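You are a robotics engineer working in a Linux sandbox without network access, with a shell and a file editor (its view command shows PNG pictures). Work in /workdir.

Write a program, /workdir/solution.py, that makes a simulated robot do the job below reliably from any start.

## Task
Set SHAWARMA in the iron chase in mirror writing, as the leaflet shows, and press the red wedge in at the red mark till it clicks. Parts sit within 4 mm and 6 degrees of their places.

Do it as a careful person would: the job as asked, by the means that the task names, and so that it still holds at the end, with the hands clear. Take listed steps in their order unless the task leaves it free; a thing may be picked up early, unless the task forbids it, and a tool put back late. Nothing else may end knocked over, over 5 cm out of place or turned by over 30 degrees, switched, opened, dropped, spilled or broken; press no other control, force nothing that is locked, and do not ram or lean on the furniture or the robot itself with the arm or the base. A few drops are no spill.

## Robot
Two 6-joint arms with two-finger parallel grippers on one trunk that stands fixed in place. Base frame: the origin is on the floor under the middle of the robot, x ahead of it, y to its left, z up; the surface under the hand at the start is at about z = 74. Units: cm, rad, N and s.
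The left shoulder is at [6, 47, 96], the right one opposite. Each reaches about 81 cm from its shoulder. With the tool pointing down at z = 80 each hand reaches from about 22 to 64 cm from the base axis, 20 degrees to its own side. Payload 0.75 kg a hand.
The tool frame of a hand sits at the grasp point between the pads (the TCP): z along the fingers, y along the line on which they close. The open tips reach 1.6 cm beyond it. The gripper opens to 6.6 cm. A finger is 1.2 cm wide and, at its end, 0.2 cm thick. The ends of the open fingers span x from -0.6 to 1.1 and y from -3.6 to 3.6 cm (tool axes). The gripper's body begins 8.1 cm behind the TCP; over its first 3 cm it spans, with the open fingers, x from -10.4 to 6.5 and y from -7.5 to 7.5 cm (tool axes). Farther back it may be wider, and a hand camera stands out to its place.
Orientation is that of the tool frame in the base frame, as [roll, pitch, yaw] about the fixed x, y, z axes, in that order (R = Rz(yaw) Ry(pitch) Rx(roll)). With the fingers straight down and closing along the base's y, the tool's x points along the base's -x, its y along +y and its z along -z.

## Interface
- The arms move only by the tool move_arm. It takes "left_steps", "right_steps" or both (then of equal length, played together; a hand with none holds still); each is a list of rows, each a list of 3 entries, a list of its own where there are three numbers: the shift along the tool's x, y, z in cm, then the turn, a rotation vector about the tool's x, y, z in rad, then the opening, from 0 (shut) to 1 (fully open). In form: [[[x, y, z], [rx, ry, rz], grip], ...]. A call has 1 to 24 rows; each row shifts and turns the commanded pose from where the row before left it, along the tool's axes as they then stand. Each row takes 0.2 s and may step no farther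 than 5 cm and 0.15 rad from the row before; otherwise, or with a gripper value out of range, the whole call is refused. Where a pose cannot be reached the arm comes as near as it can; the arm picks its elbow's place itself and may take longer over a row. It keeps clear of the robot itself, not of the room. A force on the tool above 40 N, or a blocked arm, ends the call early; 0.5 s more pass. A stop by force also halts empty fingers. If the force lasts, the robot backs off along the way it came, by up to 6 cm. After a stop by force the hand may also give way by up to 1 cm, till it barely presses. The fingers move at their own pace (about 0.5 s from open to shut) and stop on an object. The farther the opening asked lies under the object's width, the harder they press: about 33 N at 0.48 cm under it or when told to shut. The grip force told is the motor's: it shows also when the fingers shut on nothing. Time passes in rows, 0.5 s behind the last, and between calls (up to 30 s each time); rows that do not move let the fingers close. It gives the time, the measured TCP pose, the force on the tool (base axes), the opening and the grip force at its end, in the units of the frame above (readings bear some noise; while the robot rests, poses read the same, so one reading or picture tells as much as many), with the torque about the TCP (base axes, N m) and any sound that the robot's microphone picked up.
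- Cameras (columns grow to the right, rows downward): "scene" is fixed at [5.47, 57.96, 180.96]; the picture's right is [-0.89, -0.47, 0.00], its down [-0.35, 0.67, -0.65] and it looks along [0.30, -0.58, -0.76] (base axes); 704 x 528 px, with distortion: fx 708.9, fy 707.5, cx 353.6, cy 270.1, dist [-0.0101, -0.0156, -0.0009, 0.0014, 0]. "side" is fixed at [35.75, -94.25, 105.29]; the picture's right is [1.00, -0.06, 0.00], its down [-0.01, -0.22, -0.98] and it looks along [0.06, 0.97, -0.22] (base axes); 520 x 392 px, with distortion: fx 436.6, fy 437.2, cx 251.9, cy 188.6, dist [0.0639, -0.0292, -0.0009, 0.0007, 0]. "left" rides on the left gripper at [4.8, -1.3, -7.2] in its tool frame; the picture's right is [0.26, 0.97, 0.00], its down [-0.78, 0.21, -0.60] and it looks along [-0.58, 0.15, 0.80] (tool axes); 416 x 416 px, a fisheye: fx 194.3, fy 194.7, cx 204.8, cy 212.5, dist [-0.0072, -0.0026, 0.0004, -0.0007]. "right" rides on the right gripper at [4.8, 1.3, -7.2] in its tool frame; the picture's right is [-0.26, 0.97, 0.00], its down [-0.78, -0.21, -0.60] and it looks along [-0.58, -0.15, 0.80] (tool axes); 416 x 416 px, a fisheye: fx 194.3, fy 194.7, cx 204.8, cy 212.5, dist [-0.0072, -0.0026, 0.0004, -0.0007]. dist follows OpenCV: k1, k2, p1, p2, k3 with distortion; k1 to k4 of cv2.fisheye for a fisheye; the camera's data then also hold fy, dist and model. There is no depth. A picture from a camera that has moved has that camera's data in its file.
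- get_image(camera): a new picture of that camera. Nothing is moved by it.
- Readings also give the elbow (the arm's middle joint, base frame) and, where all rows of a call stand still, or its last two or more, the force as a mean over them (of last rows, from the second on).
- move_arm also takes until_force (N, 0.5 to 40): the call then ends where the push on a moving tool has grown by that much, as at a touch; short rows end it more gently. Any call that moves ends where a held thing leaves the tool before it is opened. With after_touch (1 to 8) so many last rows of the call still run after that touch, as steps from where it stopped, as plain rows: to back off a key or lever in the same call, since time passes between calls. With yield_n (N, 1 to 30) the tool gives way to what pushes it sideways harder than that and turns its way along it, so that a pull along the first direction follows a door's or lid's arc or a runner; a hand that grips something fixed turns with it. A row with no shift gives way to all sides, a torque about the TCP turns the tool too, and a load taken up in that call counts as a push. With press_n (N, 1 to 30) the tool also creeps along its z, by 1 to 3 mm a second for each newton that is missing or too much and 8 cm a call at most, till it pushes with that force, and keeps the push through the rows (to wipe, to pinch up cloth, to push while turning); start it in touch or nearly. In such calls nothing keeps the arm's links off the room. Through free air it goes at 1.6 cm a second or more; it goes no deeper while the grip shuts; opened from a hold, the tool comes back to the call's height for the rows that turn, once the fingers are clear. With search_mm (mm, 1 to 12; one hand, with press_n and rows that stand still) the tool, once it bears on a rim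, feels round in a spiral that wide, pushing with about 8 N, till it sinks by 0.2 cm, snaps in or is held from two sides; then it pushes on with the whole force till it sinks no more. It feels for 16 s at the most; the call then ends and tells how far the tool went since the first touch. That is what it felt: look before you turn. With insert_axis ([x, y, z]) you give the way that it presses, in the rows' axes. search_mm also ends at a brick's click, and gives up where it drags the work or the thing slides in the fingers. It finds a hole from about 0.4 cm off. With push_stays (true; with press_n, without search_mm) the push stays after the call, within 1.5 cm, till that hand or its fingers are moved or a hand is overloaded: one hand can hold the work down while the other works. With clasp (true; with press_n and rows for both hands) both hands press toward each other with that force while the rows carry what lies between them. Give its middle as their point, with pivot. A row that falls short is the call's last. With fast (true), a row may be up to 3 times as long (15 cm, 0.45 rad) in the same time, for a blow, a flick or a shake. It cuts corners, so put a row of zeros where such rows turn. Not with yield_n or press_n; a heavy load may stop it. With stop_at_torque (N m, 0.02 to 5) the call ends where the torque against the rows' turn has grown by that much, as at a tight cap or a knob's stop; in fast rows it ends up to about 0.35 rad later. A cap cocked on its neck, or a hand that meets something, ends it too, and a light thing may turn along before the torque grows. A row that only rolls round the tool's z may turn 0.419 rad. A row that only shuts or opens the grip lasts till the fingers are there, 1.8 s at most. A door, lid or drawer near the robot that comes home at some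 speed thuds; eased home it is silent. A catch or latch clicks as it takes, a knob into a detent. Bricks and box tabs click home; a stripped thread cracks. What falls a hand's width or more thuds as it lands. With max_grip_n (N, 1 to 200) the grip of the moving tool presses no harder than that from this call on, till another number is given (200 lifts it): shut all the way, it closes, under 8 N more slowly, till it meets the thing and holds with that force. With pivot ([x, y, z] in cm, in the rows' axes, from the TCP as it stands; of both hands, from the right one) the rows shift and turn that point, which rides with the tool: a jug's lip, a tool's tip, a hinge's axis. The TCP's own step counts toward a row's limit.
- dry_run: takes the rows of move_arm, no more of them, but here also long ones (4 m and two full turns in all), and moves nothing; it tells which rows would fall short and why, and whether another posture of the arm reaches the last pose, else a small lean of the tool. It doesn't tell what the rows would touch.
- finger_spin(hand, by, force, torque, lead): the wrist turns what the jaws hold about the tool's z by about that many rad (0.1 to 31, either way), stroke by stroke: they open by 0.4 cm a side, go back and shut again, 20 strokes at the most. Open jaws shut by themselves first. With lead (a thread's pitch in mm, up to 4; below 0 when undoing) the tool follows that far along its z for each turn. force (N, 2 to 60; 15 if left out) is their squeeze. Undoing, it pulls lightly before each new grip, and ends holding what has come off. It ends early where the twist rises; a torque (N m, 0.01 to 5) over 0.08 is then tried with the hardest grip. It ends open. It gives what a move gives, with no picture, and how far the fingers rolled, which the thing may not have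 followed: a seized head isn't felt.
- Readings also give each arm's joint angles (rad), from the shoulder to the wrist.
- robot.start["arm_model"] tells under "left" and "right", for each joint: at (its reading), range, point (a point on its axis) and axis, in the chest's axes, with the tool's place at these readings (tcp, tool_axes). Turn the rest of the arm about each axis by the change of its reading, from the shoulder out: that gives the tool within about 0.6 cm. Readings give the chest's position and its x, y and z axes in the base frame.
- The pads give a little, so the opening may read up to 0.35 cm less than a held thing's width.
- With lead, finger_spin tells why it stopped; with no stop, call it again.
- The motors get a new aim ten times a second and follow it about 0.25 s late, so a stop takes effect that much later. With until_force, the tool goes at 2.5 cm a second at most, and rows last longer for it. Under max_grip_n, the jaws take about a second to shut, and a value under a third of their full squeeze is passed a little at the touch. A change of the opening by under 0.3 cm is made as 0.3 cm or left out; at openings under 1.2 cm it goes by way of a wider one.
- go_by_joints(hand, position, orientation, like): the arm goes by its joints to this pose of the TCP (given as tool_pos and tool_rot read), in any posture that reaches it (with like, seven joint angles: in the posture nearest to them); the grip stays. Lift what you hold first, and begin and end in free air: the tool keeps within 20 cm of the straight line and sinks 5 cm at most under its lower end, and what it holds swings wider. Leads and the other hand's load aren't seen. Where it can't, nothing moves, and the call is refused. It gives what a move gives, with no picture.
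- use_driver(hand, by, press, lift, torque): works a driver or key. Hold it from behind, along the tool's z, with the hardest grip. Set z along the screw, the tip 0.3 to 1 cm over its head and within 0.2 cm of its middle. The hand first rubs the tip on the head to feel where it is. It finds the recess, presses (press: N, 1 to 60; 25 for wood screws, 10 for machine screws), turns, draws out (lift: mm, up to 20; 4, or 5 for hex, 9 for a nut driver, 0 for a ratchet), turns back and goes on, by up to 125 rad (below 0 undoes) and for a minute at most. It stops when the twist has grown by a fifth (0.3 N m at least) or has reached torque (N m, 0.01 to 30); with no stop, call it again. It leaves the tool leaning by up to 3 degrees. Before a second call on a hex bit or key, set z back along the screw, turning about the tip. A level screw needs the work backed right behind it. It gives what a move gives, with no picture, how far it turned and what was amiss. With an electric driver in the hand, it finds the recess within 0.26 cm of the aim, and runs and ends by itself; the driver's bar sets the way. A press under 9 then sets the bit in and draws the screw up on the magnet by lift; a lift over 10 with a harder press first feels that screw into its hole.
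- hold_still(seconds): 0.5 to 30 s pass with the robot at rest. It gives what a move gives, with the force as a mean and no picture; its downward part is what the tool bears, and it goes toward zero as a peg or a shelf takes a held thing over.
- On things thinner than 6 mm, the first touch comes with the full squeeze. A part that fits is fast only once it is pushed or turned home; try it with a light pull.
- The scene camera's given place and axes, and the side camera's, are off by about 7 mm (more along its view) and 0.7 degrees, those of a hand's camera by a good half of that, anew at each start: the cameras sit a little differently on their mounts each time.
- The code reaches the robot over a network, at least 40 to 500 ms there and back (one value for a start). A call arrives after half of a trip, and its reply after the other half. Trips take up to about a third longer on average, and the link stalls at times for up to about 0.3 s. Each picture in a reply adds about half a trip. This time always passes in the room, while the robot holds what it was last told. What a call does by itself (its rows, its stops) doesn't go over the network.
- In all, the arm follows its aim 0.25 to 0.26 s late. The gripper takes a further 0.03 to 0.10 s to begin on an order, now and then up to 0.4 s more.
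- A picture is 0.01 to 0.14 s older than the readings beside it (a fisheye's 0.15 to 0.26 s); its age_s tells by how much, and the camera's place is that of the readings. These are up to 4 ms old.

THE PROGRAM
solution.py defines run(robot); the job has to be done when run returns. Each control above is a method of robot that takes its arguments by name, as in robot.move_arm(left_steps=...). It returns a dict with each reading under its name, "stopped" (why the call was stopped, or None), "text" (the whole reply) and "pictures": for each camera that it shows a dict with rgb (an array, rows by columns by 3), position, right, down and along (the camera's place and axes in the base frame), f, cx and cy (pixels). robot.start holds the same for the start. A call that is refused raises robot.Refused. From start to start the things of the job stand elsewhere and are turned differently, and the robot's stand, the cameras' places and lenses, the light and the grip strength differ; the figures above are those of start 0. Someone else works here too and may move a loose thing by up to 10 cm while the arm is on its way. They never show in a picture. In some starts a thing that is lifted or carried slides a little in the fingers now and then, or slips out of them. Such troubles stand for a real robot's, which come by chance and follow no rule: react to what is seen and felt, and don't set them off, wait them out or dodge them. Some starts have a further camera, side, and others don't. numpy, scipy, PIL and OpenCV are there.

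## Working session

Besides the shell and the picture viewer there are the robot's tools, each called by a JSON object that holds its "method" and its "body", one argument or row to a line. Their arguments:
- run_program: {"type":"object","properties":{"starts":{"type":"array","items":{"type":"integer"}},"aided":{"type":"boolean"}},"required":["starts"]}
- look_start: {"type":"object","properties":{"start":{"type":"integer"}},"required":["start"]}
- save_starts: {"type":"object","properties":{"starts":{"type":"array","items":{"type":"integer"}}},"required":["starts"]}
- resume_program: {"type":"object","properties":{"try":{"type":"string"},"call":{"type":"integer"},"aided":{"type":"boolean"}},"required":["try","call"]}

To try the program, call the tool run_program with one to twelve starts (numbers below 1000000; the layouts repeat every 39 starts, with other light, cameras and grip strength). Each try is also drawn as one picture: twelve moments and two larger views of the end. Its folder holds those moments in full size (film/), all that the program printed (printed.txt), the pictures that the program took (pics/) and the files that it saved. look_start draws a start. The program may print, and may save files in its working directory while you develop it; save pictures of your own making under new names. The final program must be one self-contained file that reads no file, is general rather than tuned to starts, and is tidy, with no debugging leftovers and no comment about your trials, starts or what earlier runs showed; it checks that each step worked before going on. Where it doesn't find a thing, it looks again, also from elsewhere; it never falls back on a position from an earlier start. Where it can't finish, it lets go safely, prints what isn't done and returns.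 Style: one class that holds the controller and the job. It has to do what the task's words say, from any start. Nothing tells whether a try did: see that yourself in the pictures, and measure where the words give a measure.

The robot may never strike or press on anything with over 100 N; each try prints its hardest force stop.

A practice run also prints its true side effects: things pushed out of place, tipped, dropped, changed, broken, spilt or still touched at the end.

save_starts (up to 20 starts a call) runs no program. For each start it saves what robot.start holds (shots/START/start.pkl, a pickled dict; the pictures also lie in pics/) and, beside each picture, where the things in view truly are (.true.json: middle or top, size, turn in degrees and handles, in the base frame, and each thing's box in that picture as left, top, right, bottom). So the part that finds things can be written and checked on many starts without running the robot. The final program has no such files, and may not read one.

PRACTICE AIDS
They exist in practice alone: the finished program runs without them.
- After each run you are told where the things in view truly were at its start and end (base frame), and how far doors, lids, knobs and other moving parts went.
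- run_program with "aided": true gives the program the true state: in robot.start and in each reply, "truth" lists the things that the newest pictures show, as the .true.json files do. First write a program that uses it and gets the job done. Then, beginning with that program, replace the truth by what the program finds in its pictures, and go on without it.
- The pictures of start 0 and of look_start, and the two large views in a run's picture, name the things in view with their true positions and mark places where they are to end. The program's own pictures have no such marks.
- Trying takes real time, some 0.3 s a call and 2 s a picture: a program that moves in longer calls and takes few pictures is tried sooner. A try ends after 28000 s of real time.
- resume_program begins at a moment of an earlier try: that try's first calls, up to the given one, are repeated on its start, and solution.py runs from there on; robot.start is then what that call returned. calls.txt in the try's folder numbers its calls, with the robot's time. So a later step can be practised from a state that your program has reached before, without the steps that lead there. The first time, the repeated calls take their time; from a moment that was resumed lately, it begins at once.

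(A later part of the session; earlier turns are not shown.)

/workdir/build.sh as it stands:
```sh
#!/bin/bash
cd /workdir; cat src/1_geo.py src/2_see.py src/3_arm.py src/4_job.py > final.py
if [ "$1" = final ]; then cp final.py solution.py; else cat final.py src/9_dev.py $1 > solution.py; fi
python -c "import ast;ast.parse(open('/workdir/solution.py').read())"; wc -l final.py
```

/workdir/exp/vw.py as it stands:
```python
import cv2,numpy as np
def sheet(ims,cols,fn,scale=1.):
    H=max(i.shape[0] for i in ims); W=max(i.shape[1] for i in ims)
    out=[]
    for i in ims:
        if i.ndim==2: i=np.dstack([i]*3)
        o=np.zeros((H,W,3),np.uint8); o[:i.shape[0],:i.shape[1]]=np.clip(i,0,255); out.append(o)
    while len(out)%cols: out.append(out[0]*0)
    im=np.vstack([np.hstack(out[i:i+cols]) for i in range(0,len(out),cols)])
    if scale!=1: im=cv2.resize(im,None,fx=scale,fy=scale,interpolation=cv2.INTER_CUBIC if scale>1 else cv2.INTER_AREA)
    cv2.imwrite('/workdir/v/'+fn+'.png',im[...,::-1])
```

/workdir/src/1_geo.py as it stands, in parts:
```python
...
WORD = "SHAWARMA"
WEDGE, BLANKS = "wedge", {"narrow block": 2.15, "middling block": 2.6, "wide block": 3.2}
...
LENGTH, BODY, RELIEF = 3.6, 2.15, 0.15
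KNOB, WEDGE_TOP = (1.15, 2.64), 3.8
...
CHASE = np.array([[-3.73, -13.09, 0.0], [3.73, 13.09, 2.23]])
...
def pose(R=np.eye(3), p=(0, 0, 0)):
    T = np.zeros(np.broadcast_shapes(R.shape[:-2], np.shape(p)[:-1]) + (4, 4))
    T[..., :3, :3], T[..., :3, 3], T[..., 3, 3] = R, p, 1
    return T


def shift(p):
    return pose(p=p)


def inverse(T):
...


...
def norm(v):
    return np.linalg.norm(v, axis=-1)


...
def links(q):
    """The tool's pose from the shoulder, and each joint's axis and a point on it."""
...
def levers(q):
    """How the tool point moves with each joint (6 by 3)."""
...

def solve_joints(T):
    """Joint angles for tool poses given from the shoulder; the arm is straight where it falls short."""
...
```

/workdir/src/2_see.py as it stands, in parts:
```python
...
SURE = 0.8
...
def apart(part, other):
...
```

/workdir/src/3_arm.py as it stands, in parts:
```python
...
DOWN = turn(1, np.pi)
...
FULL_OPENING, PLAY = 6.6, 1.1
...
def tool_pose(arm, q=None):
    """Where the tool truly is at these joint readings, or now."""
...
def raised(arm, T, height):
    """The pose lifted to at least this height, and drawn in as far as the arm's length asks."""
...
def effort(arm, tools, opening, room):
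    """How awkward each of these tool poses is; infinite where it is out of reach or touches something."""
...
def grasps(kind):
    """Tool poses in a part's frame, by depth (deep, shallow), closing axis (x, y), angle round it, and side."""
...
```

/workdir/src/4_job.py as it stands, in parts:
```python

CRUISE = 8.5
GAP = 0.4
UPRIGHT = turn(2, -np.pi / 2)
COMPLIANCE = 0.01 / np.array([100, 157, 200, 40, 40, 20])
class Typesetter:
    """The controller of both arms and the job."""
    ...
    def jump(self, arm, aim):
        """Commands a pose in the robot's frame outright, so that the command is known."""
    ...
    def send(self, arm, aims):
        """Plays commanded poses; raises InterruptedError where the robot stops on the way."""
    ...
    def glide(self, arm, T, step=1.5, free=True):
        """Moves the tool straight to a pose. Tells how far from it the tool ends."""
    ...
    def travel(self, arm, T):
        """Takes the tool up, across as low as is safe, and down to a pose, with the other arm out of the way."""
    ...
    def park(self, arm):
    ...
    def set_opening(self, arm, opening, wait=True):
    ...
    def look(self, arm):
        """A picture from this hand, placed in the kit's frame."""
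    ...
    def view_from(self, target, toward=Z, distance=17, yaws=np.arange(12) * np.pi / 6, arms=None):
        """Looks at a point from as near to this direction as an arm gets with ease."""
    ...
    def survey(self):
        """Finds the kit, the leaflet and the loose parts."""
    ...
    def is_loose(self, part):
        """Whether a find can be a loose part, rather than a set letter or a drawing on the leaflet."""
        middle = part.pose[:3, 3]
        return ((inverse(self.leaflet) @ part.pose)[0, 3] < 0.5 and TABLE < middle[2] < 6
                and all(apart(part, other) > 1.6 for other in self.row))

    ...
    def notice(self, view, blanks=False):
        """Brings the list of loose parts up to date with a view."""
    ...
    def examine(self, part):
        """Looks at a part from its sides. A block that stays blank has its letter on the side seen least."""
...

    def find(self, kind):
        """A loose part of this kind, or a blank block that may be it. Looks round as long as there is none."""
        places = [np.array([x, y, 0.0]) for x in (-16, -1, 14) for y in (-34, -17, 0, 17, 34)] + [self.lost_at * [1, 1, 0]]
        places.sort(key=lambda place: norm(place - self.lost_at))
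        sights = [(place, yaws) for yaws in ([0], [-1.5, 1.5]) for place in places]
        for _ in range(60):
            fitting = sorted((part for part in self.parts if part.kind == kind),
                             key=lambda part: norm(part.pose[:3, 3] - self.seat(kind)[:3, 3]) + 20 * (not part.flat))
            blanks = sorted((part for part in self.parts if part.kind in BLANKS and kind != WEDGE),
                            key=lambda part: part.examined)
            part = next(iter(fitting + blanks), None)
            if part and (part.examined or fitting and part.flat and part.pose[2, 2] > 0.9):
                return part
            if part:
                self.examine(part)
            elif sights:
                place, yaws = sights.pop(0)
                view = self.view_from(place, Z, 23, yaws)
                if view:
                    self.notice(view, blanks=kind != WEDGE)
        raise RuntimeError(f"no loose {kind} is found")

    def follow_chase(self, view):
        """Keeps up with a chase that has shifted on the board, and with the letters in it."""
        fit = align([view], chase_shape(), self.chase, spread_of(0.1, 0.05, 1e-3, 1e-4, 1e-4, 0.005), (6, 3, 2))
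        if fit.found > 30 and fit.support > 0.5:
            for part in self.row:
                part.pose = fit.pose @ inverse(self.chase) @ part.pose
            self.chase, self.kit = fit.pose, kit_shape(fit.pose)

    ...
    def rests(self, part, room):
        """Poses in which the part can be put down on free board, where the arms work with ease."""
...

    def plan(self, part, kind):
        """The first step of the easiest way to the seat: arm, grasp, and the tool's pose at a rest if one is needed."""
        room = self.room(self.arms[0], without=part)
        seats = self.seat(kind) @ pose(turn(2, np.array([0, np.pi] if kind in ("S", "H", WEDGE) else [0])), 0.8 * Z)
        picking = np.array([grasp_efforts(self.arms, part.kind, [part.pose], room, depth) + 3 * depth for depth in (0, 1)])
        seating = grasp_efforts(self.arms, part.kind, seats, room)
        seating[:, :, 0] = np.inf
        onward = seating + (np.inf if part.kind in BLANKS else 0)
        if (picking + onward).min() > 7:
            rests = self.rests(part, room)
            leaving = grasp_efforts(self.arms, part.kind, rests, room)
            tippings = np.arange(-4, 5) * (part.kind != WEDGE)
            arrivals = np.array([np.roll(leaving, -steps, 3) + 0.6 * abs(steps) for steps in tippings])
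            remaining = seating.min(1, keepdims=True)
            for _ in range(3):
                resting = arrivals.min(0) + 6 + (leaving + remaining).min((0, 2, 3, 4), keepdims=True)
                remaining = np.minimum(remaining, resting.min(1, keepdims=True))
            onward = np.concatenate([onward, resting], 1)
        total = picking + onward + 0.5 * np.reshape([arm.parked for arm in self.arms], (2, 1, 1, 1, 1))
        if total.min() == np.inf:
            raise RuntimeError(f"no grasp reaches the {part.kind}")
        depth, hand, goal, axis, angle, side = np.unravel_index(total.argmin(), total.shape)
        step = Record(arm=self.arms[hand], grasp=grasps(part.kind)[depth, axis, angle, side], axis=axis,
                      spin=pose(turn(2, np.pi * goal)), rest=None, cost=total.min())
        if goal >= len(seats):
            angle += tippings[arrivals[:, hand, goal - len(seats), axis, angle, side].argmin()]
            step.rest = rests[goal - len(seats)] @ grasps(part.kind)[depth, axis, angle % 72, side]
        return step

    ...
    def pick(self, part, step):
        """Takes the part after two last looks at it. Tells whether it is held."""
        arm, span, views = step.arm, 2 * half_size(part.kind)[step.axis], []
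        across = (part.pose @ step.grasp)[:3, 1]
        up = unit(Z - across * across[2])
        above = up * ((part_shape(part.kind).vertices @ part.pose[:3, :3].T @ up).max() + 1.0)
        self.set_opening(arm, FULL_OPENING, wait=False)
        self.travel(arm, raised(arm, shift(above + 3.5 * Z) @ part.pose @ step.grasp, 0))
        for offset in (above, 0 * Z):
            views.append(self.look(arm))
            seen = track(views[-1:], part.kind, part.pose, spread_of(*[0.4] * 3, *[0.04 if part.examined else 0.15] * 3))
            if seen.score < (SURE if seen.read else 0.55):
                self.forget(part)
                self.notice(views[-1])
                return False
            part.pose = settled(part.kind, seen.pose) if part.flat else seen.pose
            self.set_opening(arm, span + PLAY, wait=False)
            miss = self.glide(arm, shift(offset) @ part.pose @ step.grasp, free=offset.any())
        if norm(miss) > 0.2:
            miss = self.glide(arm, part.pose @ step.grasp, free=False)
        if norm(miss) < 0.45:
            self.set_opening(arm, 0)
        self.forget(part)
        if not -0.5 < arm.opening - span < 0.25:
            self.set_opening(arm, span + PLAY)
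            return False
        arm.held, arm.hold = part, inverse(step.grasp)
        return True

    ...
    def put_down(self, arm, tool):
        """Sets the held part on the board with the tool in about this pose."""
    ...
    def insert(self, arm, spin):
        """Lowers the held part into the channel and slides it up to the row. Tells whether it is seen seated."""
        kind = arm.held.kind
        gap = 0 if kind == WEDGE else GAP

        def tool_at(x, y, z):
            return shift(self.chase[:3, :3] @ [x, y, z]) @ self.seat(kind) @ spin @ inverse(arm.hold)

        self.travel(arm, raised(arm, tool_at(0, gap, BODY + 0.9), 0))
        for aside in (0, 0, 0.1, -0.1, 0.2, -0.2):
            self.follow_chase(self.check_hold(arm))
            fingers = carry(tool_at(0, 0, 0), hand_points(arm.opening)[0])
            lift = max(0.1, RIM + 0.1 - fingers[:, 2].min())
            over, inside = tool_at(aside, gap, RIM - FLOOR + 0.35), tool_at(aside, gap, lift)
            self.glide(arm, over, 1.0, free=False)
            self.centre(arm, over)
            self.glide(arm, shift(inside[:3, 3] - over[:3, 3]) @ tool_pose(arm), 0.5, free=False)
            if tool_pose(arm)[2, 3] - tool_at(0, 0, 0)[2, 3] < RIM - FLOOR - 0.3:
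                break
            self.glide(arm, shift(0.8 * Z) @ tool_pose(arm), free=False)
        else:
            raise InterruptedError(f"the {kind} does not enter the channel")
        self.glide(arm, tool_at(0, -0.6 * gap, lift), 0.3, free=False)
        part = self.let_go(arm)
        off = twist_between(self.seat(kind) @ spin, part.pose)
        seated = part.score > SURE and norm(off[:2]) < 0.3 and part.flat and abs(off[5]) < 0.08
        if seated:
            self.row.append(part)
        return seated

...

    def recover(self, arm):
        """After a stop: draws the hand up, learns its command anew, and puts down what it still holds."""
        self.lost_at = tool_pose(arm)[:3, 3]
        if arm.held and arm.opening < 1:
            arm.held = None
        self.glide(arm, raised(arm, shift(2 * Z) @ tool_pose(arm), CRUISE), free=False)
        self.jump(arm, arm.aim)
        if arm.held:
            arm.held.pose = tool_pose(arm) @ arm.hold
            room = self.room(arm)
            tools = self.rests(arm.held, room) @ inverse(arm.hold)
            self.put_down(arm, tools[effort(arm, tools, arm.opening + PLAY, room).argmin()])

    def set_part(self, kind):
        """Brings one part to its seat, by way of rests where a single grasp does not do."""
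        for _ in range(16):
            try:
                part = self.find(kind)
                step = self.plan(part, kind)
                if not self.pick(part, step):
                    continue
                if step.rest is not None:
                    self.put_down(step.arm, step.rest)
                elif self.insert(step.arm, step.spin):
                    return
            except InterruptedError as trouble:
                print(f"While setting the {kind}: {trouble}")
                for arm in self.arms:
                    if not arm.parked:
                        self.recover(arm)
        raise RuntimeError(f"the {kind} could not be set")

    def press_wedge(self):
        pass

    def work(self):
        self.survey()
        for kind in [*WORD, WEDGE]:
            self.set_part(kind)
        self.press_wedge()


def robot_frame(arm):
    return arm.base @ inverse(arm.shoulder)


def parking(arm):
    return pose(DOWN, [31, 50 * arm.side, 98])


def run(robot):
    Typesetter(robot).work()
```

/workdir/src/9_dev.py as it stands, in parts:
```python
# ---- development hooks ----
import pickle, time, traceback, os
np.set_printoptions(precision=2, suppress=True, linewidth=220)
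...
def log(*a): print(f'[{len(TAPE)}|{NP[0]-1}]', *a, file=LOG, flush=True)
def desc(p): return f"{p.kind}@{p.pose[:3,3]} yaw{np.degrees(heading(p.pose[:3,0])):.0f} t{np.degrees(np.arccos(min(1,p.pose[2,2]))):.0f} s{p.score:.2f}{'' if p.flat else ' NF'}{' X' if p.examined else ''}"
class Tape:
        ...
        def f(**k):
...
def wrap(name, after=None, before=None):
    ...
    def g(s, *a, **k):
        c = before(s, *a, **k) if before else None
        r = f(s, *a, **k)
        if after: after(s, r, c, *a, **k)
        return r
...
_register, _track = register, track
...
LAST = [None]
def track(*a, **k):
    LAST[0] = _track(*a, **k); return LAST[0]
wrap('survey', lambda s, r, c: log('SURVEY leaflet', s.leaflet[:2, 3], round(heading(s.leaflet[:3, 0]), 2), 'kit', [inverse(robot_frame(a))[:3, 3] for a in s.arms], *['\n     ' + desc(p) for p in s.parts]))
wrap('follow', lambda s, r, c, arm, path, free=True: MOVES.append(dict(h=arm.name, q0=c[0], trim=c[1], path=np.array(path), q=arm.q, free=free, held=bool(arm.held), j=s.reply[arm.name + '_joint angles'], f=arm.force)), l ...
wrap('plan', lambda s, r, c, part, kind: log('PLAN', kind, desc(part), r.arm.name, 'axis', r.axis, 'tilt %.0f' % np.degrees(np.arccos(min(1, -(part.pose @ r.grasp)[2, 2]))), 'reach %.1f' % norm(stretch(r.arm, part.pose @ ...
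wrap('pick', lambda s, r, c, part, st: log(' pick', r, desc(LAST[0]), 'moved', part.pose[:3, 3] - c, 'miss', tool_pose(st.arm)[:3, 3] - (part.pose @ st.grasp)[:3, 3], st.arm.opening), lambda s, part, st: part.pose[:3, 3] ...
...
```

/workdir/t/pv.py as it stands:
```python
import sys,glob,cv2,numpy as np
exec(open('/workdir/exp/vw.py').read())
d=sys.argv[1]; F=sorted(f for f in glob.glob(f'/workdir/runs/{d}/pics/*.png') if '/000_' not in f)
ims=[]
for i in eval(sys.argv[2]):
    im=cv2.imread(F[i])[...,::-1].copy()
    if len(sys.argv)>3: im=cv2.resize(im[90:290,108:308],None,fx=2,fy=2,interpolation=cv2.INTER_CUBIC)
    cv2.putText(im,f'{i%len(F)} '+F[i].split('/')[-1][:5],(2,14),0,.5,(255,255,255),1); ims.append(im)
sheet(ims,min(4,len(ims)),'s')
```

```bash
cd /workdir; ls runs/007_start5; cat runs/007_start5/printed.txt | cut -c1-250 | tail -30; grep -n "def run" -A60 runs/007_start5/solution.py | tail -70 | cut -c1-220
```

```text
calls.txt
film
film.png
pics
printed.txt
solution.py
F12      [ 0.043 -0.119 -0.218] [-0.005  0.003  0.001] [-1.8  4.3 -2.   0.   3.6 -2.2] [ 1  1 -1 -1  1  1] [ 9.9 13.1 19.9] 2.67  
F16      [ 0.023 -0.14  -0.228] [-0.006  0.004  0.   ] [-1.7  4.1 -1.6 -0.2  4.5 -1.1] [ 1  1 -1 -1  1  1] [-4.  -7.  19.4] 2.67  
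F20      [ 0.033 -0.14  -0.248] [-0.006  0.004 -0.002] [-1.6  4.3 -1.4 -0.8  3.7  1.2] [ 1  1 -1 -1  1  1] [11.6 16.1 30.4] 2.67  
F24      [ 0.022 -0.159 -0.257] [-0.007  0.006  0.   ] [-2.2  5.3 -3.2  0.7  6.9 -1.1] [ 1  1 -1 -1  1  1] [ 5.2  7.4 30.7] 2.67  
F28      [-0.027 -0.199 -0.348] [-0.009  0.004  0.002] [-1.2  4.4  1.3 -1.5  4.  -2.4] [ 1  1 -1 -1  1  1] [0.8 2.5 0. ] 2.67 stopped in row 3 (right hand): the force on the tool passed its limit at 40 N (the readings are from after the stop); the co
time: 166.5
left_tool_pos: [32.21, 52.28, 97.84]
left_tool_rot: [-3.14, 0.0, 3.098]
left_ft_force: [0.5, -0.4, 0.8]
left_mean force: [-0.65, -0.1, 0.16]
left_torque: [-0.01, -0.04, -0.01]
left_opening: 6.61
left_grasp_force: 0.0
left_joint angles: [-0.201, -0.26, 0.0, 2.126, 0.002, 1.278, -0.246]
left_elbow: [4.09, 46.6, 126.5]
right_tool_pos: [38.37, 6.84, 79.95]
right_tool_rot: [3.103, -0.345, 1.59]
right_ft_force: [0.8, 2.5, 0.0]
right_mean force: [12.03, 17.75, 32.87]
right_torque: [-0.28, 0.03, -0.01]
right_opening: 2.67
right_grasp_force: 32.7
right_joint angles: [0.977, 0.976, 0.0, 0.904, 0.201, 0.963, 2.445]
right_elbow: [21.8, -23.6, 107.91]
right joints allow a turn about the tool's z of: [0.524, -5.411]
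chest position: [0.0, 0.01, 96.0]
chest axes: [[1.0, 0.0, 0.0], [0.0, 1.0, 0.0], [0.0, 0.0, 1.0]]
stops so far: 1, the hardest at 40 N
stopped in row 3 (right hand): the force on the tool passed its limit at 40 N (the readings are from after the stop); the commanded pose is now the measured one
placed [0.046 0.064 0.357] [0.065 0.011 0.   ] 0.8607594936708861
784:def run(robot):
785-    s=Typesetter(robot); L,R=s.arms
786-    for a in s.arms: s.jump(a,pose(DOWN,[32,52*a.side,102]))
787-    for a in (L,R):
788-        s.jump(a,pose(turn(1,-.25)@DOWN,[40,8*a.side,102])); s.send(a,[a.aim]*2)
789-        v=s.snap(a); K,sc=locate_kit(v); print('kit',K[:3,3],sc); a.base=inverse(K)@a.base; print(register(a,v)); lf=locate_leaflet(v); print('leaflet',lf[0][:3,3],heading(lf[0][:3,0]),lf[1])
790-        for x,y in ((-8,9),(5,9),(5,26),(-8,26)):
791-            s.glide(a,raised(a,pose(turn(1,-.2)@DOWN,[x,y*a.side,17]),0),3); v=s.look(a); P=find_parts([v],False); print(v.anchors,[(p.kind,round(p.score,2),p.flat) for p in P])
792-            for p in P:
793-                if all(apart(p,o)>2 for o in s.parts): s.parts.append(p)
794-        s.glide(a,a.base@inverse(a.shoulder)@pose(DOWN,[32,52*a.side,98]),3)
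795-    def rep(tag,a,T):
796-        U=tool_pose(a); print(f'{tag:8s}',U[:3,3]-T[:3,3],T[:3,:3]@twist_between(T,U)[3:],np.round((a.q-joints_for(a,T))*1000,1),a.way.astype(int),a.force,a.opening,s.reply['stopped'] or '',[l for l in s.reply['text'
797-    def settle(a,T,n):
798-        for i in range(n): s.glide(a,T,learn=.5 if i==0 else 1); rep('settle%d'%i,a,T)
799-    y=-11.37
800-    todo=[p for p in s.parts if p.kind in 'SHAWRM' and p.pose[1,3]<-5 and p.pose[0,3]<8][:3]+[p for p in s.parts if p.kind==WEDGE]
801-    for p in todo:
802-        a=R; print('=====',p.kind,p.pose[:3,3]); w=WIDTH[p.kind]
803-        goal=pose(turn(2,-np.pi/2),[0,y+w/2 if p.kind!=WEDGE else 11.37-.85,FLOOR+BODY/2]); y+=w
804-        room=height_map([o for o in s.parts if o is not p],shift([25,0,0]),a.base@inverse(a.shoulder))
805-        G=grasps(p.kind,1); p.pose=settled(p.kind,p.pose)
806-        c=effort(a,p.pose@G,4.6,room)+effort(a,shift(Z)@goal@G,4.6,room); g=G[c.argmin()]; print('cost',c.min(),g[:3,2])
807-        if c.min()==np.inf: continue
808-        a.grip=4.7/6.6
809-        s.glide(a,raised(a,p.pose@g,10),3)
810-        for z in (4,1.6):
811-            T=shift(Z*(z+1.6*(p.kind==WEDGE)))@p.pose@g; s.glide(a,T); rep('hover',a,T); v=s.look(a); n=track([v],p.kind,p.pose); print(v.anchors,'track',twist_between(p.pose,n.pose),n.score,n.support); p.pose=settle
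812-        T=p.pose@g; settle(a,T,1); s.set_opening(a,0); rep('shut',a,T)
813-        hold=inverse(g)
814-        def meas():
815-            nonlocal hold
816-            v=s.look(a); n=track([v],p.kind,tool_pose(a)@hold,.3,.05); hold=inverse(tool_pose(a))@n.pose; print(v.anchors,'hold',twist_between(inverse(g),hold),n.score,n.support,' vs goal',n.pose[:3,3]-goal[:3,3],goa
817-        meas()
818-        T=raised(a,T,9); s.glide(a,T); rep('lift',a,T); meas()
819-        off=Y*.35*(p.kind!=WEDGE)
820-        T=raised(a,shift(off)@goal@inverse(hold),9); s.glide(a,T,3); rep('over',a,T)
821-        T=shift(off+Z*2.8)@goal@g; s.glide(a,T); rep('low',a,T); meas()
822-        T=shift(off+Z*1.6)@goal@g; settle(a,T,5); meas()
823-        for z in (.9,.3):
824-            T=shift(off+Z*z)@goal@g; s.glide(a,T,.5,0); rep('in',a,T)
825-        meas()
826-        T=shift(-off*.4+Z*.3)@goal@g; s.glide(a,T,.5,0); rep('slide',a,T); meas()
827-        T=shift(-Z*.5)@goal@g; s.glide(a,T,.5,0); rep('down',a,T); meas()
828-        s.set_opening(a,4.5); rep('open',a,T)
829-        T=shift(Z*3)@goal@g; s.glide(a,T); v=s.look(a); n=track([v],p.kind,goal); print('placed',n.pose[:3,3]-goal[:3,3],twist_between(goal,n.pose)[3:],n.score)
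830-        if p.kind==WEDGE:
831-            a.grip=3.3/6.6; T=shift(Z*1.15+n.pose[:3,3]-goal[:3,3])@goal@g; settle(a,T,2); s.set_opening(a,0); rep('knob',a,T)
832-            q0=solve_joints(inverse(a.shoulder)@a.aim); comp=-levers(a.q)[:,2]/100/np.array([100,157,200,40,40,20])
833-            for F in range(4,44,4):
834-                ok=s.send(a,[a.shoulder@links(q0+comp*F)[0]]*3); rep('F%d'%F,a,T)
835-                if not ok or 'click' in s.reply['text']: print(s.reply['text']); break
836-            s.send(a,[a.shoulder@links(q0)[0]]*3); s.set_opening(a,4); s.glide(a,shift(Z*3)@T); v=s.look(a); n=track([v],p.kind,goal); print('placed',n.pose[:3,3]-goal[:3,3],twist_between(goal,n.pose)[3:],n.score)
837-        s.glide(a,raised(a,T,10))
```

```bash
cd /workdir; python - <<'E'
s=open('src/4_job.py').read()
s=s.replace('''                and all(apart(part, other) > 1.6 for other in self.row))''','''                and all(apart(part, other) > (2.8 if other.kind == part.kind else 1.6) for other in self.row))''')
old=s[s.index("    def find(self"):s.index("    def follow_chase(")]
new='''    def find(self, kind):
        """The next loose part of this kind, or a blank block that may be it. Looks round while one is missing."""
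        places = [np.array([x, y, 0.0]) for x in (-16, -1, 14) for y in (-34, -17, 0, 17, 34)] + [self.lost_at * [1, 1, 0]]
        places.sort(key=lambda place: norm(place - self.lost_at))
        sights = [(place, yaws) for yaws in ([0], [-1.5, 1.5]) for place in places]
        wanted = ORDER[len(self.row):].count(kind)
        for _ in range(60):
            fitting = sorted((part for part in self.parts if part.kind == kind),
                             key=lambda part: norm(part.pose[:3, 3] - np.clip(part.pose[:3, 3], *CHASE)))
            blanks = [part for part in self.parts if part.kind in BLANKS and kind != WEDGE and len(fitting) < wanted]
            doubtful = [part for part in fitting[:1] + blanks
                        if not (part.examined or part.kind == kind and part.flat and part.pose[2, 2] > 0.9)]
            if doubtful:
                self.examine(doubtful[0])
            elif len(fitting + blanks) < wanted and sights:
                view = self.view_from(sights[0][0], Z, 23, sights.pop(0)[1])
                if view:
                    self.notice(view, blanks=kind != WEDGE)
            elif fitting + blanks:
                return (blanks + fitting)[0]
        raise RuntimeError(f"no loose {kind} is found")

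''' 
s=s.replace(old,new)
s=s.replace('''    def plan(self, part, kind):
        """The first step of the easiest way to the seat: arm, grasp, and the tool's pose at a rest if one is needed."""''','''    def plan(self, part, kind, failures):
        """The first step of the easiest way to the seat: arm, grasp, and the tool's pose at a rest if one is needed.

        The more often it has failed, the more the choice of grasp is varied.
        """''')
s=s.replace('''        if total.min() == np.inf:
            raise RuntimeError(f"no grasp''','''        total += 2 * max(0, failures - 1) * np.random.default_rng(failures).random((2, 2, 1, 2, 1, 2))
        if total.min() == np.inf:
            raise RuntimeError(f"no grasp''')
s=s.replace("rest=None, cost=total.min())","rest=None)")
old=s[s.index("    def set_part("):]
new='''    def set_part(self, kind):
        """Brings one part to its seat, by way of rests where a single grasp does not do."""
        failures = 0
        for _ in range(14):
            try:
                part = self.find(kind)
                step = self.plan(part, kind, failures)
                self.pick(part, step)
                if step.rest is None:
                    return self.insert(step.arm, step.spin)
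                self.put_down(step.arm, step.rest)
            except InterruptedError as trouble:
                print(f"While setting the {kind}: {trouble}")
                failures += 1
                self.recover()
        raise RuntimeError(f"the {kind} could not be set")

    def press_wedge(self):
        """Grips the wedge's knob, the fingertips on its shoulders, and pushes harder and harder till it clicks."""
        wedge = self.row[-1]
        tools = shift(Z * (BODY / 2 - 0.15)) @ wedge.pose @ grasps(WEDGE)[0, 1]
        costs = np.array([effort(arm, tools, KNOB[1] + PLAY, self.room(arm, without=wedge)) for arm in self.arms])
        hand, angle, side = np.unravel_index(costs.argmin(), costs.shape)
        arm, tool = self.arms[hand], tools[angle, side]
        self.set_opening(arm, KNOB[1] + 2 * PLAY, wait=False)
        self.travel(arm, raised(arm, shift(3 * Z) @ tool, 0))
        self.look(arm)
        self.glide(arm, tool, 1.0, free=False)
        self.set_opening(arm, 0)
        resting, push = solve_joints(inverse(arm.shoulder) @ arm.aim), -levers(arm.q)[:, 2] * COMPLIANCE
        for force in range(4, 30, 2):
            self.send(arm, [arm.shoulder @ links(resting + force * push)[0]] * 3)
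            log("press", force, (tool_pose(arm) - tool)[:3, 3], arm.force, self.reply.get(arm.name + "_mean force"))
            if "click" in self.reply["text"]:
                break
        self.send(arm, [arm.shoulder @ links(resting + share * force * push)[0] for share in (0.7, 0.4, 0.1, 0, 0)])
        self.set_opening(arm, KNOB[1] + 2 * PLAY)
        self.glide(arm, raised(arm, shift(3 * Z) @ tool, CRUISE))
        self.look(arm)

    def work(self):
        self.survey()
        for kind in ORDER:
            self.set_part(kind)
        self.press_wedge()
        for arm in self.arms:
            if not arm.parked:
                self.park(arm)


def robot_frame(arm):
    return arm.base @ inverse(arm.shoulder)


def parking(arm):
    return pose(DOWN, [31, 50 * arm.side, 98])


def run(robot):
    Typesetter(robot).work()
'''
s=s.replace(old,new)
s=s.replace('''        """Takes the part after two last looks at it. Tells whether it is held."""''','''        """Takes the part after two last looks at it; raises InterruptedError where that fails."""''')
s=s.replace('''                self.notice(views[-1])
                return False''','''                self.notice(views[-1])
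                raise InterruptedError(f"the {part.kind} is not where it was")''')
s=s.replace('''            self.set_opening(arm, span + PLAY)
            return False
        arm.held, arm.hold = part, inverse(step.grasp)
        return True''','''            self.set_opening(arm, max(span, arm.opening) + PLAY)
            raise InterruptedError(f"the fingers have missed the {part.kind}")
        arm.held, arm.hold = part, inverse(step.grasp)''')
s=s.replace('''slides it up to the row. Tells whether it is seen seated."""''','''slides it up to the row; raises InterruptedError where that fails."""''')
s=s.replace('''        seated = part.score > SURE and norm(off[:2]) < 0.3 and part.flat and abs(off[5]) < 0.08
        if seated:
            self.row.append(part)
        return seated''','''        if not (part.score > SURE and norm(off[:2]) < 0.3 and (part.flat or kind == WEDGE) and abs(off[5]) < 0.08):
            raise InterruptedError(f"the {kind} does not sit well")
        self.row.append(part)''')
old=s[s.index("    def recover("):s.index("    def set_part(")]
new='''    def recover(self):
        """After a mishap: draws the working hand up, learns its command anew, and puts down what it still holds."""
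        for arm in self.arms:
            if arm.parked:
                continue
            if arm.held:
                self.lost_at = tool_pose(arm)[:3, 3]
            if arm.opening < 1:
                arm.held = None
            self.glide(arm, raised(arm, shift(2 * Z) @ tool_pose(arm), CRUISE), free=False)
            self.jump(arm, arm.aim)
            if arm.held:
                arm.held.pose = tool_pose(arm) @ arm.hold
                room = self.room(arm)
                tools = self.rests(arm.held, room) @ inverse(arm.hold)
                self.put_down(arm, tools[effort(arm, tools, arm.opening + PLAY, room).argmin()])

'''
s=s.replace(old,new)
s=s.replace("CRUISE = 8.5\n","ORDER = [*WORD, WEDGE]\nCRUISE = 8.5\n")
open('src/4_job.py','w').write(s)
d=open('src/9_dev.py').read()
d=d.replace("wrap('plan', lambda s, r, c, part, kind:","wrap('plan', lambda s, r, c, part, kind, f:")
d=d.replace('''        r = f(s, *a, **k)
        if after''','''        try: r = f(s, *a, **k)
        except InterruptedError as e:
            if name in ('pick', 'insert', 'check_hold'): log(' FAIL', name, e, desc(LAST[0]), [(a_.opening, a_.force) for a_ in s.arms if not a_.parked])
            raise
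        if after''')
d=d.replace('''    LAST[0] = _track(*a, **k); return LAST[0]''','''    r = _track(*a, **k)
    if sys._getframe(1).f_code.co_name not in ('notice', '<genexpr>'): LAST[0] = r
    return r''').replace("import pickle, time, traceback, os","import pickle, time, traceback, os, sys")
open('src/9_dev.py','w').write(d)
E
./build.sh
```

```text
1227 final.py
```

{"method": "run_program", "body": {
  "starts": [5,3],
  "aided": true
}}

```text
start 5: the program ran to its end; ended at 1042 s after 409 calls; force stops 0; side effects: none; picture: runs/010_start5/film.png
truly, at the start (base frame, cm): letter s block middle [38.8, 30.1, 75.1], turned 81.0 degrees; letter h block middle [54.2, -22.4, 75.7], turned 87.0 degrees; letter a block middle [43.7, -28.9, 76.3], turned -173.0 degrees; letter w block middle [34.1, 16.9, 76.3], turned 70.0 degrees; letter a block middle [51.0, 19.9, 76.3], turned -65.0 degrees; letter r block middle [34.4, -33.2, 76.3], turned -125.0 degrees; letter m block middle [49.2, -0.6, 76.3], turned 149.0 degrees; letter a block middle [22.5, 4.3, 76.3], turned 90.0 degrees; red wedge middle [46.3, -17.4, 77.1], turned -127.0 degrees; iron chase middle [38.5, -3.0, 76.3], turned -90.0 degrees; type kit board middle [35.5, -3.0, 74.6], turned -90.0 degrees; letter e block middle [25.5, -3.0, 76.3], turned -85.0 degrees; letter n block middle [43.0, 23.0, 76.3], turned -97.0 degrees; type leaflet middle [72.0, -7.6, 87.3], turned -92.0 degrees
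truly, at the end (base frame, cm): letter s block middle [38.5, -13.4, 77.5], turned 90.0 degrees; letter h block middle [38.5, -11.2, 77.5], turned 90.0 degrees; letter a block middle [38.5, -2.7, 77.5], turned -90.0 degrees; letter w block middle [38.5, -5.7, 77.5], turned -90.0 degrees; letter a block middle [38.5, 5.1, 77.5], turned -90.0 degrees; letter r block middle [38.5, -0.3, 77.5], turned -90.0 degrees; letter m block middle [38.5, 2.3, 77.5], turned -90.0 degrees; letter a block middle [38.5, -8.7, 77.5], turned -90.0 degrees; red wedge middle [38.5, 7.5, 78.4], turned -91.0 degrees; blue tape gun middle [34.9, 57.9, 76.9], turned 10.0 degrees; letter e block middle [25.5, -3.0, 76.3], turned -85.0 degrees; address label middle [53.0, 71.5, 81.5], turned -90.0 degrees; letter n block middle [43.0, 23.0, 76.3], turned -97.0 degrees; type kit board middle [35.5, -3.0, 74.6], turned -90.0 degrees; iron chase middle [38.5, -3.0, 76.3], turned -90.0 degrees; label feeder middle [55.6, 71.5, 77.7], turned -90.0 degrees
truly, parts that move: order carton right wall turns from 90 (shut) to 0 (open) degrees: 2 at the start, 2 to 2 on the way, 2 at the end; order carton right bottom flap turns from 90 (shut) to 0 (open) degrees: -0 at the start, -0 to -0 on the way, -0 at the end; order carton right top flap turns from 90 (shut) to 0 (open) degrees: -0 at the start, -0 to -0 on the way, -0 at the end
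While setting the wedge: the wedge does not sit well
~~~~~~^^
  File "solution.py", line 1211, in work
    self.set_part(kind)
    ~~~~~~~~~~~~~^^^^^^
  File "solution.py", line 1173, in set_part
    part = self.find(kind)
  File "solution.py", line 983, in find
    raise RuntimeError(f"no loose {kind} is found")
RuntimeError: no loose wedge is found

start 3: the program ran to its end; ended at 821 s after 417 calls; force stops 0; side effects: none; picture: runs/010_start3/film.png
truly, at the start (base frame, cm): letter s block middle [28.4, 7.8, 76.3], turned 126.0 degrees; letter h block middle [31.6, 33.0, 76.3], turned -28.0 degrees; letter a block middle [53.3, -9.9, 76.3], turned -84.0 degrees; letter w block middle [41.8, 31.0, 76.3], turned -110.0 degrees; letter a block middle [52.5, 16.7, 76.3], turned 149.0 degrees; letter r block middle [57.4, -14.5, 76.3], turned 110.0 degrees; letter m block middle [40.6, -7.1, 76.3], turned 142.0 degrees; letter a block middle [54.0, 7.9, 76.3], turned 4.0 degrees; red wedge middle [52.3, -16.4, 77.1], turned -152.0 degrees; letter e block middle [30.5, 12.0, 76.3], turned -85.0 degrees; iron chase middle [43.5, 12.0, 76.3], turned -90.0 degrees; type kit board middle [40.5, 12.0, 74.6], turned -90.0 degrees; letter n block middle [48.0, 38.0, 76.3], turned -97.0 degrees; type leaflet middle [69.3, 13.7, 87.3], turned -91.0 degrees
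truly, at the end (base frame, cm): letter s block middle [43.5, 1.6, 77.5], turned -90.0 degrees; letter h block middle [43.5, 3.8, 77.5], turned 90.0 degrees; letter a block middle [43.4, 20.1, 77.5], turned -90.0 degrees; letter w block middle [43.5, 9.3, 77.5], turned -90.0 degrees; letter a block middle [43.5, 6.3, 77.5], turned -90.0 degrees; letter r block middle [43.5, 14.7, 77.5], turned -90.0 degrees; letter m block middle [43.5, 17.3, 77.5], turned -90.0 degrees; letter a block middle [43.5, 12.3, 77.5], turned -90.0 degrees; red wedge middle [43.4, 22.5, 78.4], turned 90.0 degrees; letter n block middle [48.0, 38.0, 76.3], turned -97.0 degrees; blue tape gun middle [39.9, 72.9, 76.9], turned 10.0 degrees; letter e block middle [30.5, 12.0, 76.3], turned -85.0 degrees
While setting the A: the A does not sit well
While setting the A: the A does not sit well
While setting the A: the A does not sit well
While setting the A: the A does not enter the channel
```

```bash
cd /workdir; grep -n "PLAN wedge" -A14 runs/010_start5/log.txt | cut -c1-220 | head -30; echo; grep -n "FAIL" -B5 -A3 runs/010_start3/log.txt | cut -c1-220; grep -n "PLAN wedge" -A40 runs/010_start3/log.txt | cut -c1-220
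```

```text
90:[251|57] PLAN wedge wedge@[  7.78 -14.42   1.08] yaw-127 t0 s0.95 right axis 1 tilt 20 reach 42.3   0.0s
91-[261|59]  pick None wedge@[  7.88 -14.45   1.14] yaw-127 t3 s1.00 NF moved [ 0.11 -0.03  0.  ] miss [-0.07  0.05 -0.08] 3.48
92-[263|60]   hold [ 0.04 -0.    0.08  0.    0.01 -0.  ] 0.89 at [-0.21 10.32  5.01] [ 5.3  7.5 -1.2]
93-[267|60]   centre [-0.24 -0.06 -0.09] -> [-0.32 -0.15 -0.37] [-0.18  0.27 -0.03] reach 57.0
94-[273|61]   letgo at [-0.06 10.54  2.56] [ 3.7  3.1 -0.8] -> wedge@[-0.02 10.55  2.32] yaw-91 t0 s0.64 seat [-0.03 10.43  2.27] chase [-0.01  0.02]
95-[273|61]  FAIL insert the wedge does not sit well wedge@[-0.02 10.55  2.32] yaw-91 t0 s0.64 [(6.58, array([-5.5, -6.6, -0.8]))]
96-[280|62]  notice gone [] new ['wedge@[ 0.17 10.54  2.41] yaw-89 t17 s0.94 NF']
97-[287|64] EXAMINE wedge@[ 0.17 10.54  2.41] yaw-89 t17 s0.94 NF -> []
98-[290|65]  notice gone [] new ['wedge@[-0.83 10.18  2.44] yaw81 t81 s0.81 NF']
99-[302|69] EXAMINE wedge@[-0.83 10.18  2.44] yaw81 t81 s0.81 NF -> []
100-[304|70]  notice gone [] new ['wedge@[ 0.06 10.55  2.46] yaw89 t5 s0.86 NF']
101-[311|72] EXAMINE wedge@[ 0.06 10.55  2.46] yaw89 t5 s0.86 NF -> []
102-[314|73]  notice gone [] new []
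103-[316|74]  notice gone [] new []
104-[320|75]  notice gone [] new []

32-[63|17] PLAN A A@[9.07 4.67 1.08] yaw149 t0 s0.96 left axis 1 tilt 0 reach 56.1   0.0s
33-[70|19]  pick None A@[9.15 4.68 1.08] yaw149 t0 s0.98 moved [0.08 0.01 0.  ] miss [ 0.05 -0.04  0.14] 3.51
34-[73|20]   hold [ 0.02 -0.   -0.46  0.    0.03  0.  ] 0.94 at [ 0.14 -5.34  5.35] [-11.4  10.4  -1.1]
35-[76|20]   centre [ 0.05 -0.01 -0.17] -> [-0.   -0.09 -0.17] [-0.1   0.04 -0.  ] reach 54.6
36-[82|21]   letgo at [ 0.03 -5.65  2.36] [-12.5  15.   -0.3] -> A@[ 0.09 -5.51  2.32] yaw-90 t9 s0.95 NF seat [-0.01 -5.63  2.27] chase [-0.01  0.02]
37:[82|21]  FAIL insert the A does not sit well A@[ 0.09 -5.51  2.32] yaw-90 t9 s0.95 NF [(6.59, array([ 2.9, -3.1, -1.5]))]
38-[86|22]  notice gone [] new ['A@[ 0.07 -5.66  2.28] yaw-90 t0 s0.96']
39-[86|22] PLAN A A@[ 0.07 -5.66  2.28] yaw-90 t0 s0.96 left axis 1 tilt 5 reach 53.9   0.0s
40-[92|24]  pick None A@[ 0.1  -5.52  2.35] yaw-90 t9 s0.96 NF moved [0.03 0.14 0.  ] miss [-0.07 -0.07 -0.16] 3.51
41-[94|25]   hold [0.07 0.   0.29 0.   0.01 0.  ] 0.95 at [-0.09 -5.29  5.57] [-3.5  5.  -2.3]
42-[95|25]   centre [ 0.02 -0.14 -0.07] -> [ 0.02 -0.14 -0.07] [-0.16  0.09 -0.12] reach 53.4
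43-[101|26]   letgo at [-0.04 -5.66  2.49] [-6.1  7.3 -0.4] -> A@[ 0.06 -5.55  2.33] yaw-90 t5 s0.98 NF seat [-0.03 -5.62  2.27] chase [-0.03  0.03]
44:[101|26]  FAIL insert the A does not sit well A@[ 0.06 -5.55  2.33] yaw-90 t5 s0.98 NF [(6.59, array([ 9.1, -8.5, -0.9]))]
45-[105|27]  notice gone [] new ['A@[ 0.06 -5.62  2.28] yaw-90 t0 s0.96']
46-[105|27] PLAN A A@[ 0.06 -5.62  2.28] yaw-90 t0 s0.96 left axis 1 tilt 5 reach 53.9   0.0s
47-[111|29]  pick None A@[ 0.04 -5.51  2.29] yaw-91 t8 s0.96 NF moved [-0.02  0.11 -0.  ] miss [-0.05 -0.09 -0.08] 3.51
48-[113|30]   hold [0.06 0.   0.19 0.   0.01 0.  ] 0.94 at [-0.02 -5.4   5.47] [ 2.2 -1.1 -1.9]
49-[116|30]   centre [-0.03 -0.    0.04] -> [0.03 0.12 0.08] [ 0.05  0.14 -0.  ] reach 53.5
50-[122|31]   letgo at [-0.07 -5.67  2.69] [-2.9  4.2  0.4] -> A@[ 0.05 -5.6   2.39] yaw-90 t6 s0.97 NF seat [-0.03 -5.65  2.27] chase [-0.02 -0.  ]
51:[122|31]  FAIL insert the A does not sit well A@[ 0.05 -5.6   2.39] yaw-90 t6 s0.97 NF [(6.59, array([ 1.4, -0.8, -1.3]))]
52-[126|32]  notice gone [] new ['A@[ 0.05 -5.65  2.28] yaw-90 t0 s0.96']
53-[126|32] PLAN A A@[ 0.05 -5.65  2.28] yaw-90 t0 s0.96 left axis 1 tilt 5 reach 54.4   0.0s
54-[132|34]  pick None A@[-0.01 -5.68  2.33] yaw-90 t0 s0.99 moved [-0.06 -0.03 -0.  ] miss [ 0.03 -0.1   0.04] 3.51
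--
78-[204|48]   centre [-0.17  0.21 -0.13] -> [ 0.06  0.34 -0.07] [-0.07  0.28  0.17] reach 44.2
79-[207|49]   hold [-0.   -0.   -0.01  0.    0.    0.  ] 0.98 at [0.28 1.05 4.26] [-2.4  1.6 -1.1]
80-[211|49]   centre [ 0.06 -0.06  0.29] -> [ 0.   -0.16  0.34] [-0.36  0.12 -0.28] reach 44.5
81-[214|50]   hold [-0. -0.  0.  0.  0.  0.] 0.98 at [0.42 0.78 4.48] [ 5.8 -3.3 -2. ]
82-[218|50]   centre [-0.12  0.23  0.02] -> [0.1  0.39 0.09] [0.06 0.16 0.24] reach 44.1
83:[220|50]  FAIL insert the A does not enter the channel A@[0.41 0.75 4.48] yaw-90 t1 s0.98 NF [(3.51, array([-5.7,  3.3, -0.8]))]
84-[224|51]   hold [ 0.01 -0.   -0.02  0.   -0.01  0.  ] 0.98 at [-12.02 -17.98   4.  ] [-4.3  5.2 -2.2]
85-[229|52]   letgo at [-12.02 -18.01   1.36] [-7.8 10.   0.7] -> A@[-11.98 -18.07   1.11] yaw-120 t0 s0.97 seat [-0.01  0.41  2.28] chase [-0.01 -0.03]
86-[229|52] PLAN A A@[-11.98 -18.07   1.08] yaw-120 t0 s0.97 left axis 1 tilt 20 reach 55.0   0.0s
121:[344|76] PLAN wedge wedge@[  8.79 -28.5    1.08] yaw27 t0 s0.89 right axis 1 tilt 5 reach 54.2 rest [-13.82 -12.     3.  ] 0.1s
122-[352|78]  pick None wedge@[  8.76 -28.51   0.98] yaw28 t2 s0.81 NF moved [-0.03 -0.01 -0.  ] miss [0.09 0.02 0.07] 3.51
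123-[355|79]   hold [-0.17 -0.   -0.27 -0.    0.07 -0.  ] 0.64 at [-14.23 -12.07   3.92] [-0.9 -2.9 -0.7]
124-[360|80]   letgo at [-14.24 -11.99   1.23] [-0.8 -3.4  0.1] -> wedge@[-14.22 -11.98   1.08] yaw0 t0 s0.75 seat [ 0.02 10.38  2.28] chase [ 0.01 -0.02]
125-[362|81]  notice gone [] new ['wedge@[-13.98 -12.04   0.75] yaw-179 t13 s0.95 NF']
126-[368|83] EXAMINE wedge@[-13.98 -12.04   0.75] yaw-179 t13 s0.95 NF -> ['wedge@[-14.08 -11.97   1.08] yaw0 t0 s0.95 X']
127:[368|83] PLAN wedge wedge@[-14.08 -11.97   1.08] yaw0 t0 s0.95 X left axis 1 tilt 0 reach 52.8   0.0s
128-[377|85]  pick None wedge@[-14.18 -11.96   1.11] yaw-0 t0 s0.80 moved [-0.1   0.01  0.  ] miss [-0.   -0.03  0.04] 3.51
129-[380|86]   hold [ 0.11 -0.   -0.04  0.    0.04  0.  ] 0.87 at [ 0.25 10.32  5.25] [ 2.3 -1.1 -1.3]
130-[384|86]   centre [ 0.1  -0.02  0.12] -> [ 0.05 -0.13  0.09] [-0.31 -0.5  -0.27] reach 44.9
131-[387|87]   hold [ 0. -0.  0.  0.  0.  0.] 0.83 at [ 0.13 10.37  3.69] [ 8.4 -4.2 -2. ]
132-[389|87]   centre [-0.19  0.09  0.03] -> [-0.01  0.32  0.03] [-0.03  0.03  0.37] reach 44.9
133-[395|88]   letgo at [-0.02 10.6   2.46] [-5.9  4.7 -2.1] -> wedge@[-0.03 10.56  2.28] yaw-90 t4 s0.96 NF seat [ 0.01 10.38  2.28] chase [ 0.01 -0.02]
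134-[395|88]  insert None
135-[400|89] press 4 [-0.01  0.08  0.02] [-2.9  2.7  2.1] [-1.04, 1.2, 1.34]
136-[401|89] press 6 [-0.02  0.09 -0.  ] [ 2.7 -1.2  4.3] [2.57, -0.95, 3.73]
137-[402|89] press 8 [-0.03  0.16 -0.06] [-4.   2.8  4.4] [-0.25, 0.7, 5.49]
138-[403|89] press 10 [-0.03  0.17 -0.08] [ 6.7 -2.9  8.2] [5.29, -2.63, 8.07]
139-[404|89] press 12 [-0.03  0.18 -0.11] [ 4.4 -1.4  9.8] [3.85, -0.71, 10.72]
140-[405|89] press 14 [-0.01  0.25 -0.19] [ 5.4 -2.9 12.5] [5.7, -2.04, 12.6]
141-[406|89] press 16 [-0.01  0.28 -0.24] [ 9.8 -5.2 15.6] [8.81, -3.25, 14.94]
142-[407|89] press 18 [-0.05  0.33 -0.32] [ 2.4 -0.6 14.2] [1.64, -0.08, 14.69]
143-[408|89] press 20 [-0.06  0.34 -0.33] [ 3.7 -1.5 17.4] [3.41, -1.01, 16.48]
144-[409|89] press 22 [-0.07  0.37 -0.39] [ 8.7 -3.2 19. ] [7.74, -3.74, 18.63]
145-[410|89] press 24 [-0.1   0.42 -0.51] [ 7.1 -3.9 19.7] [7.01, -3.24, 20.47]
146-[411|89] press 26 [-0.08  0.44 -0.6 ] [ 6.9 -3.9 21.2] [6.63, -4.07, 20.8]
147-[412|89] press 28 [-0.1   0.47 -0.63] [11.6 -5.7 21.2] [10.89, -5.32, 21.74]
148-[417|90] END cpu 18 real 536
```

View /workdir/runs/010_start3/film.png

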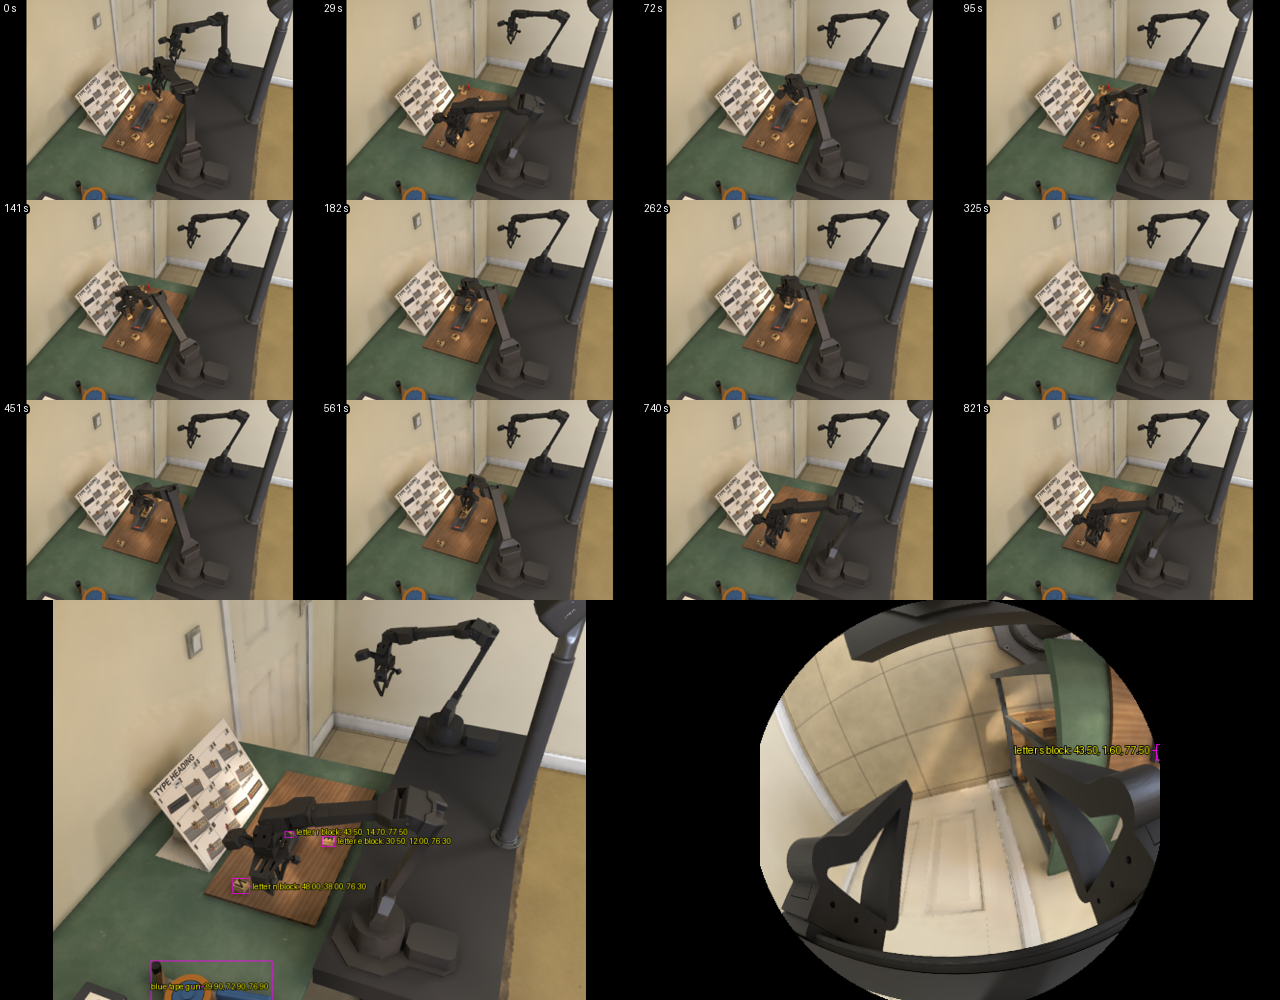

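```bash
cd /workdir; grep -c TEXT runs/010_start3/log.txt runs/010_start5/log.txt; python t/pv.py 010_start3 "[86,87,88,89,90,48,49,50]" z; cp v/s.png v/a.png; python t/pv.py 010_start5 "[60,61,62,63,64,66,67,68]" z
```

```text
runs/010_start3/log.txt:0
runs/010_start5/log.txt:0
```

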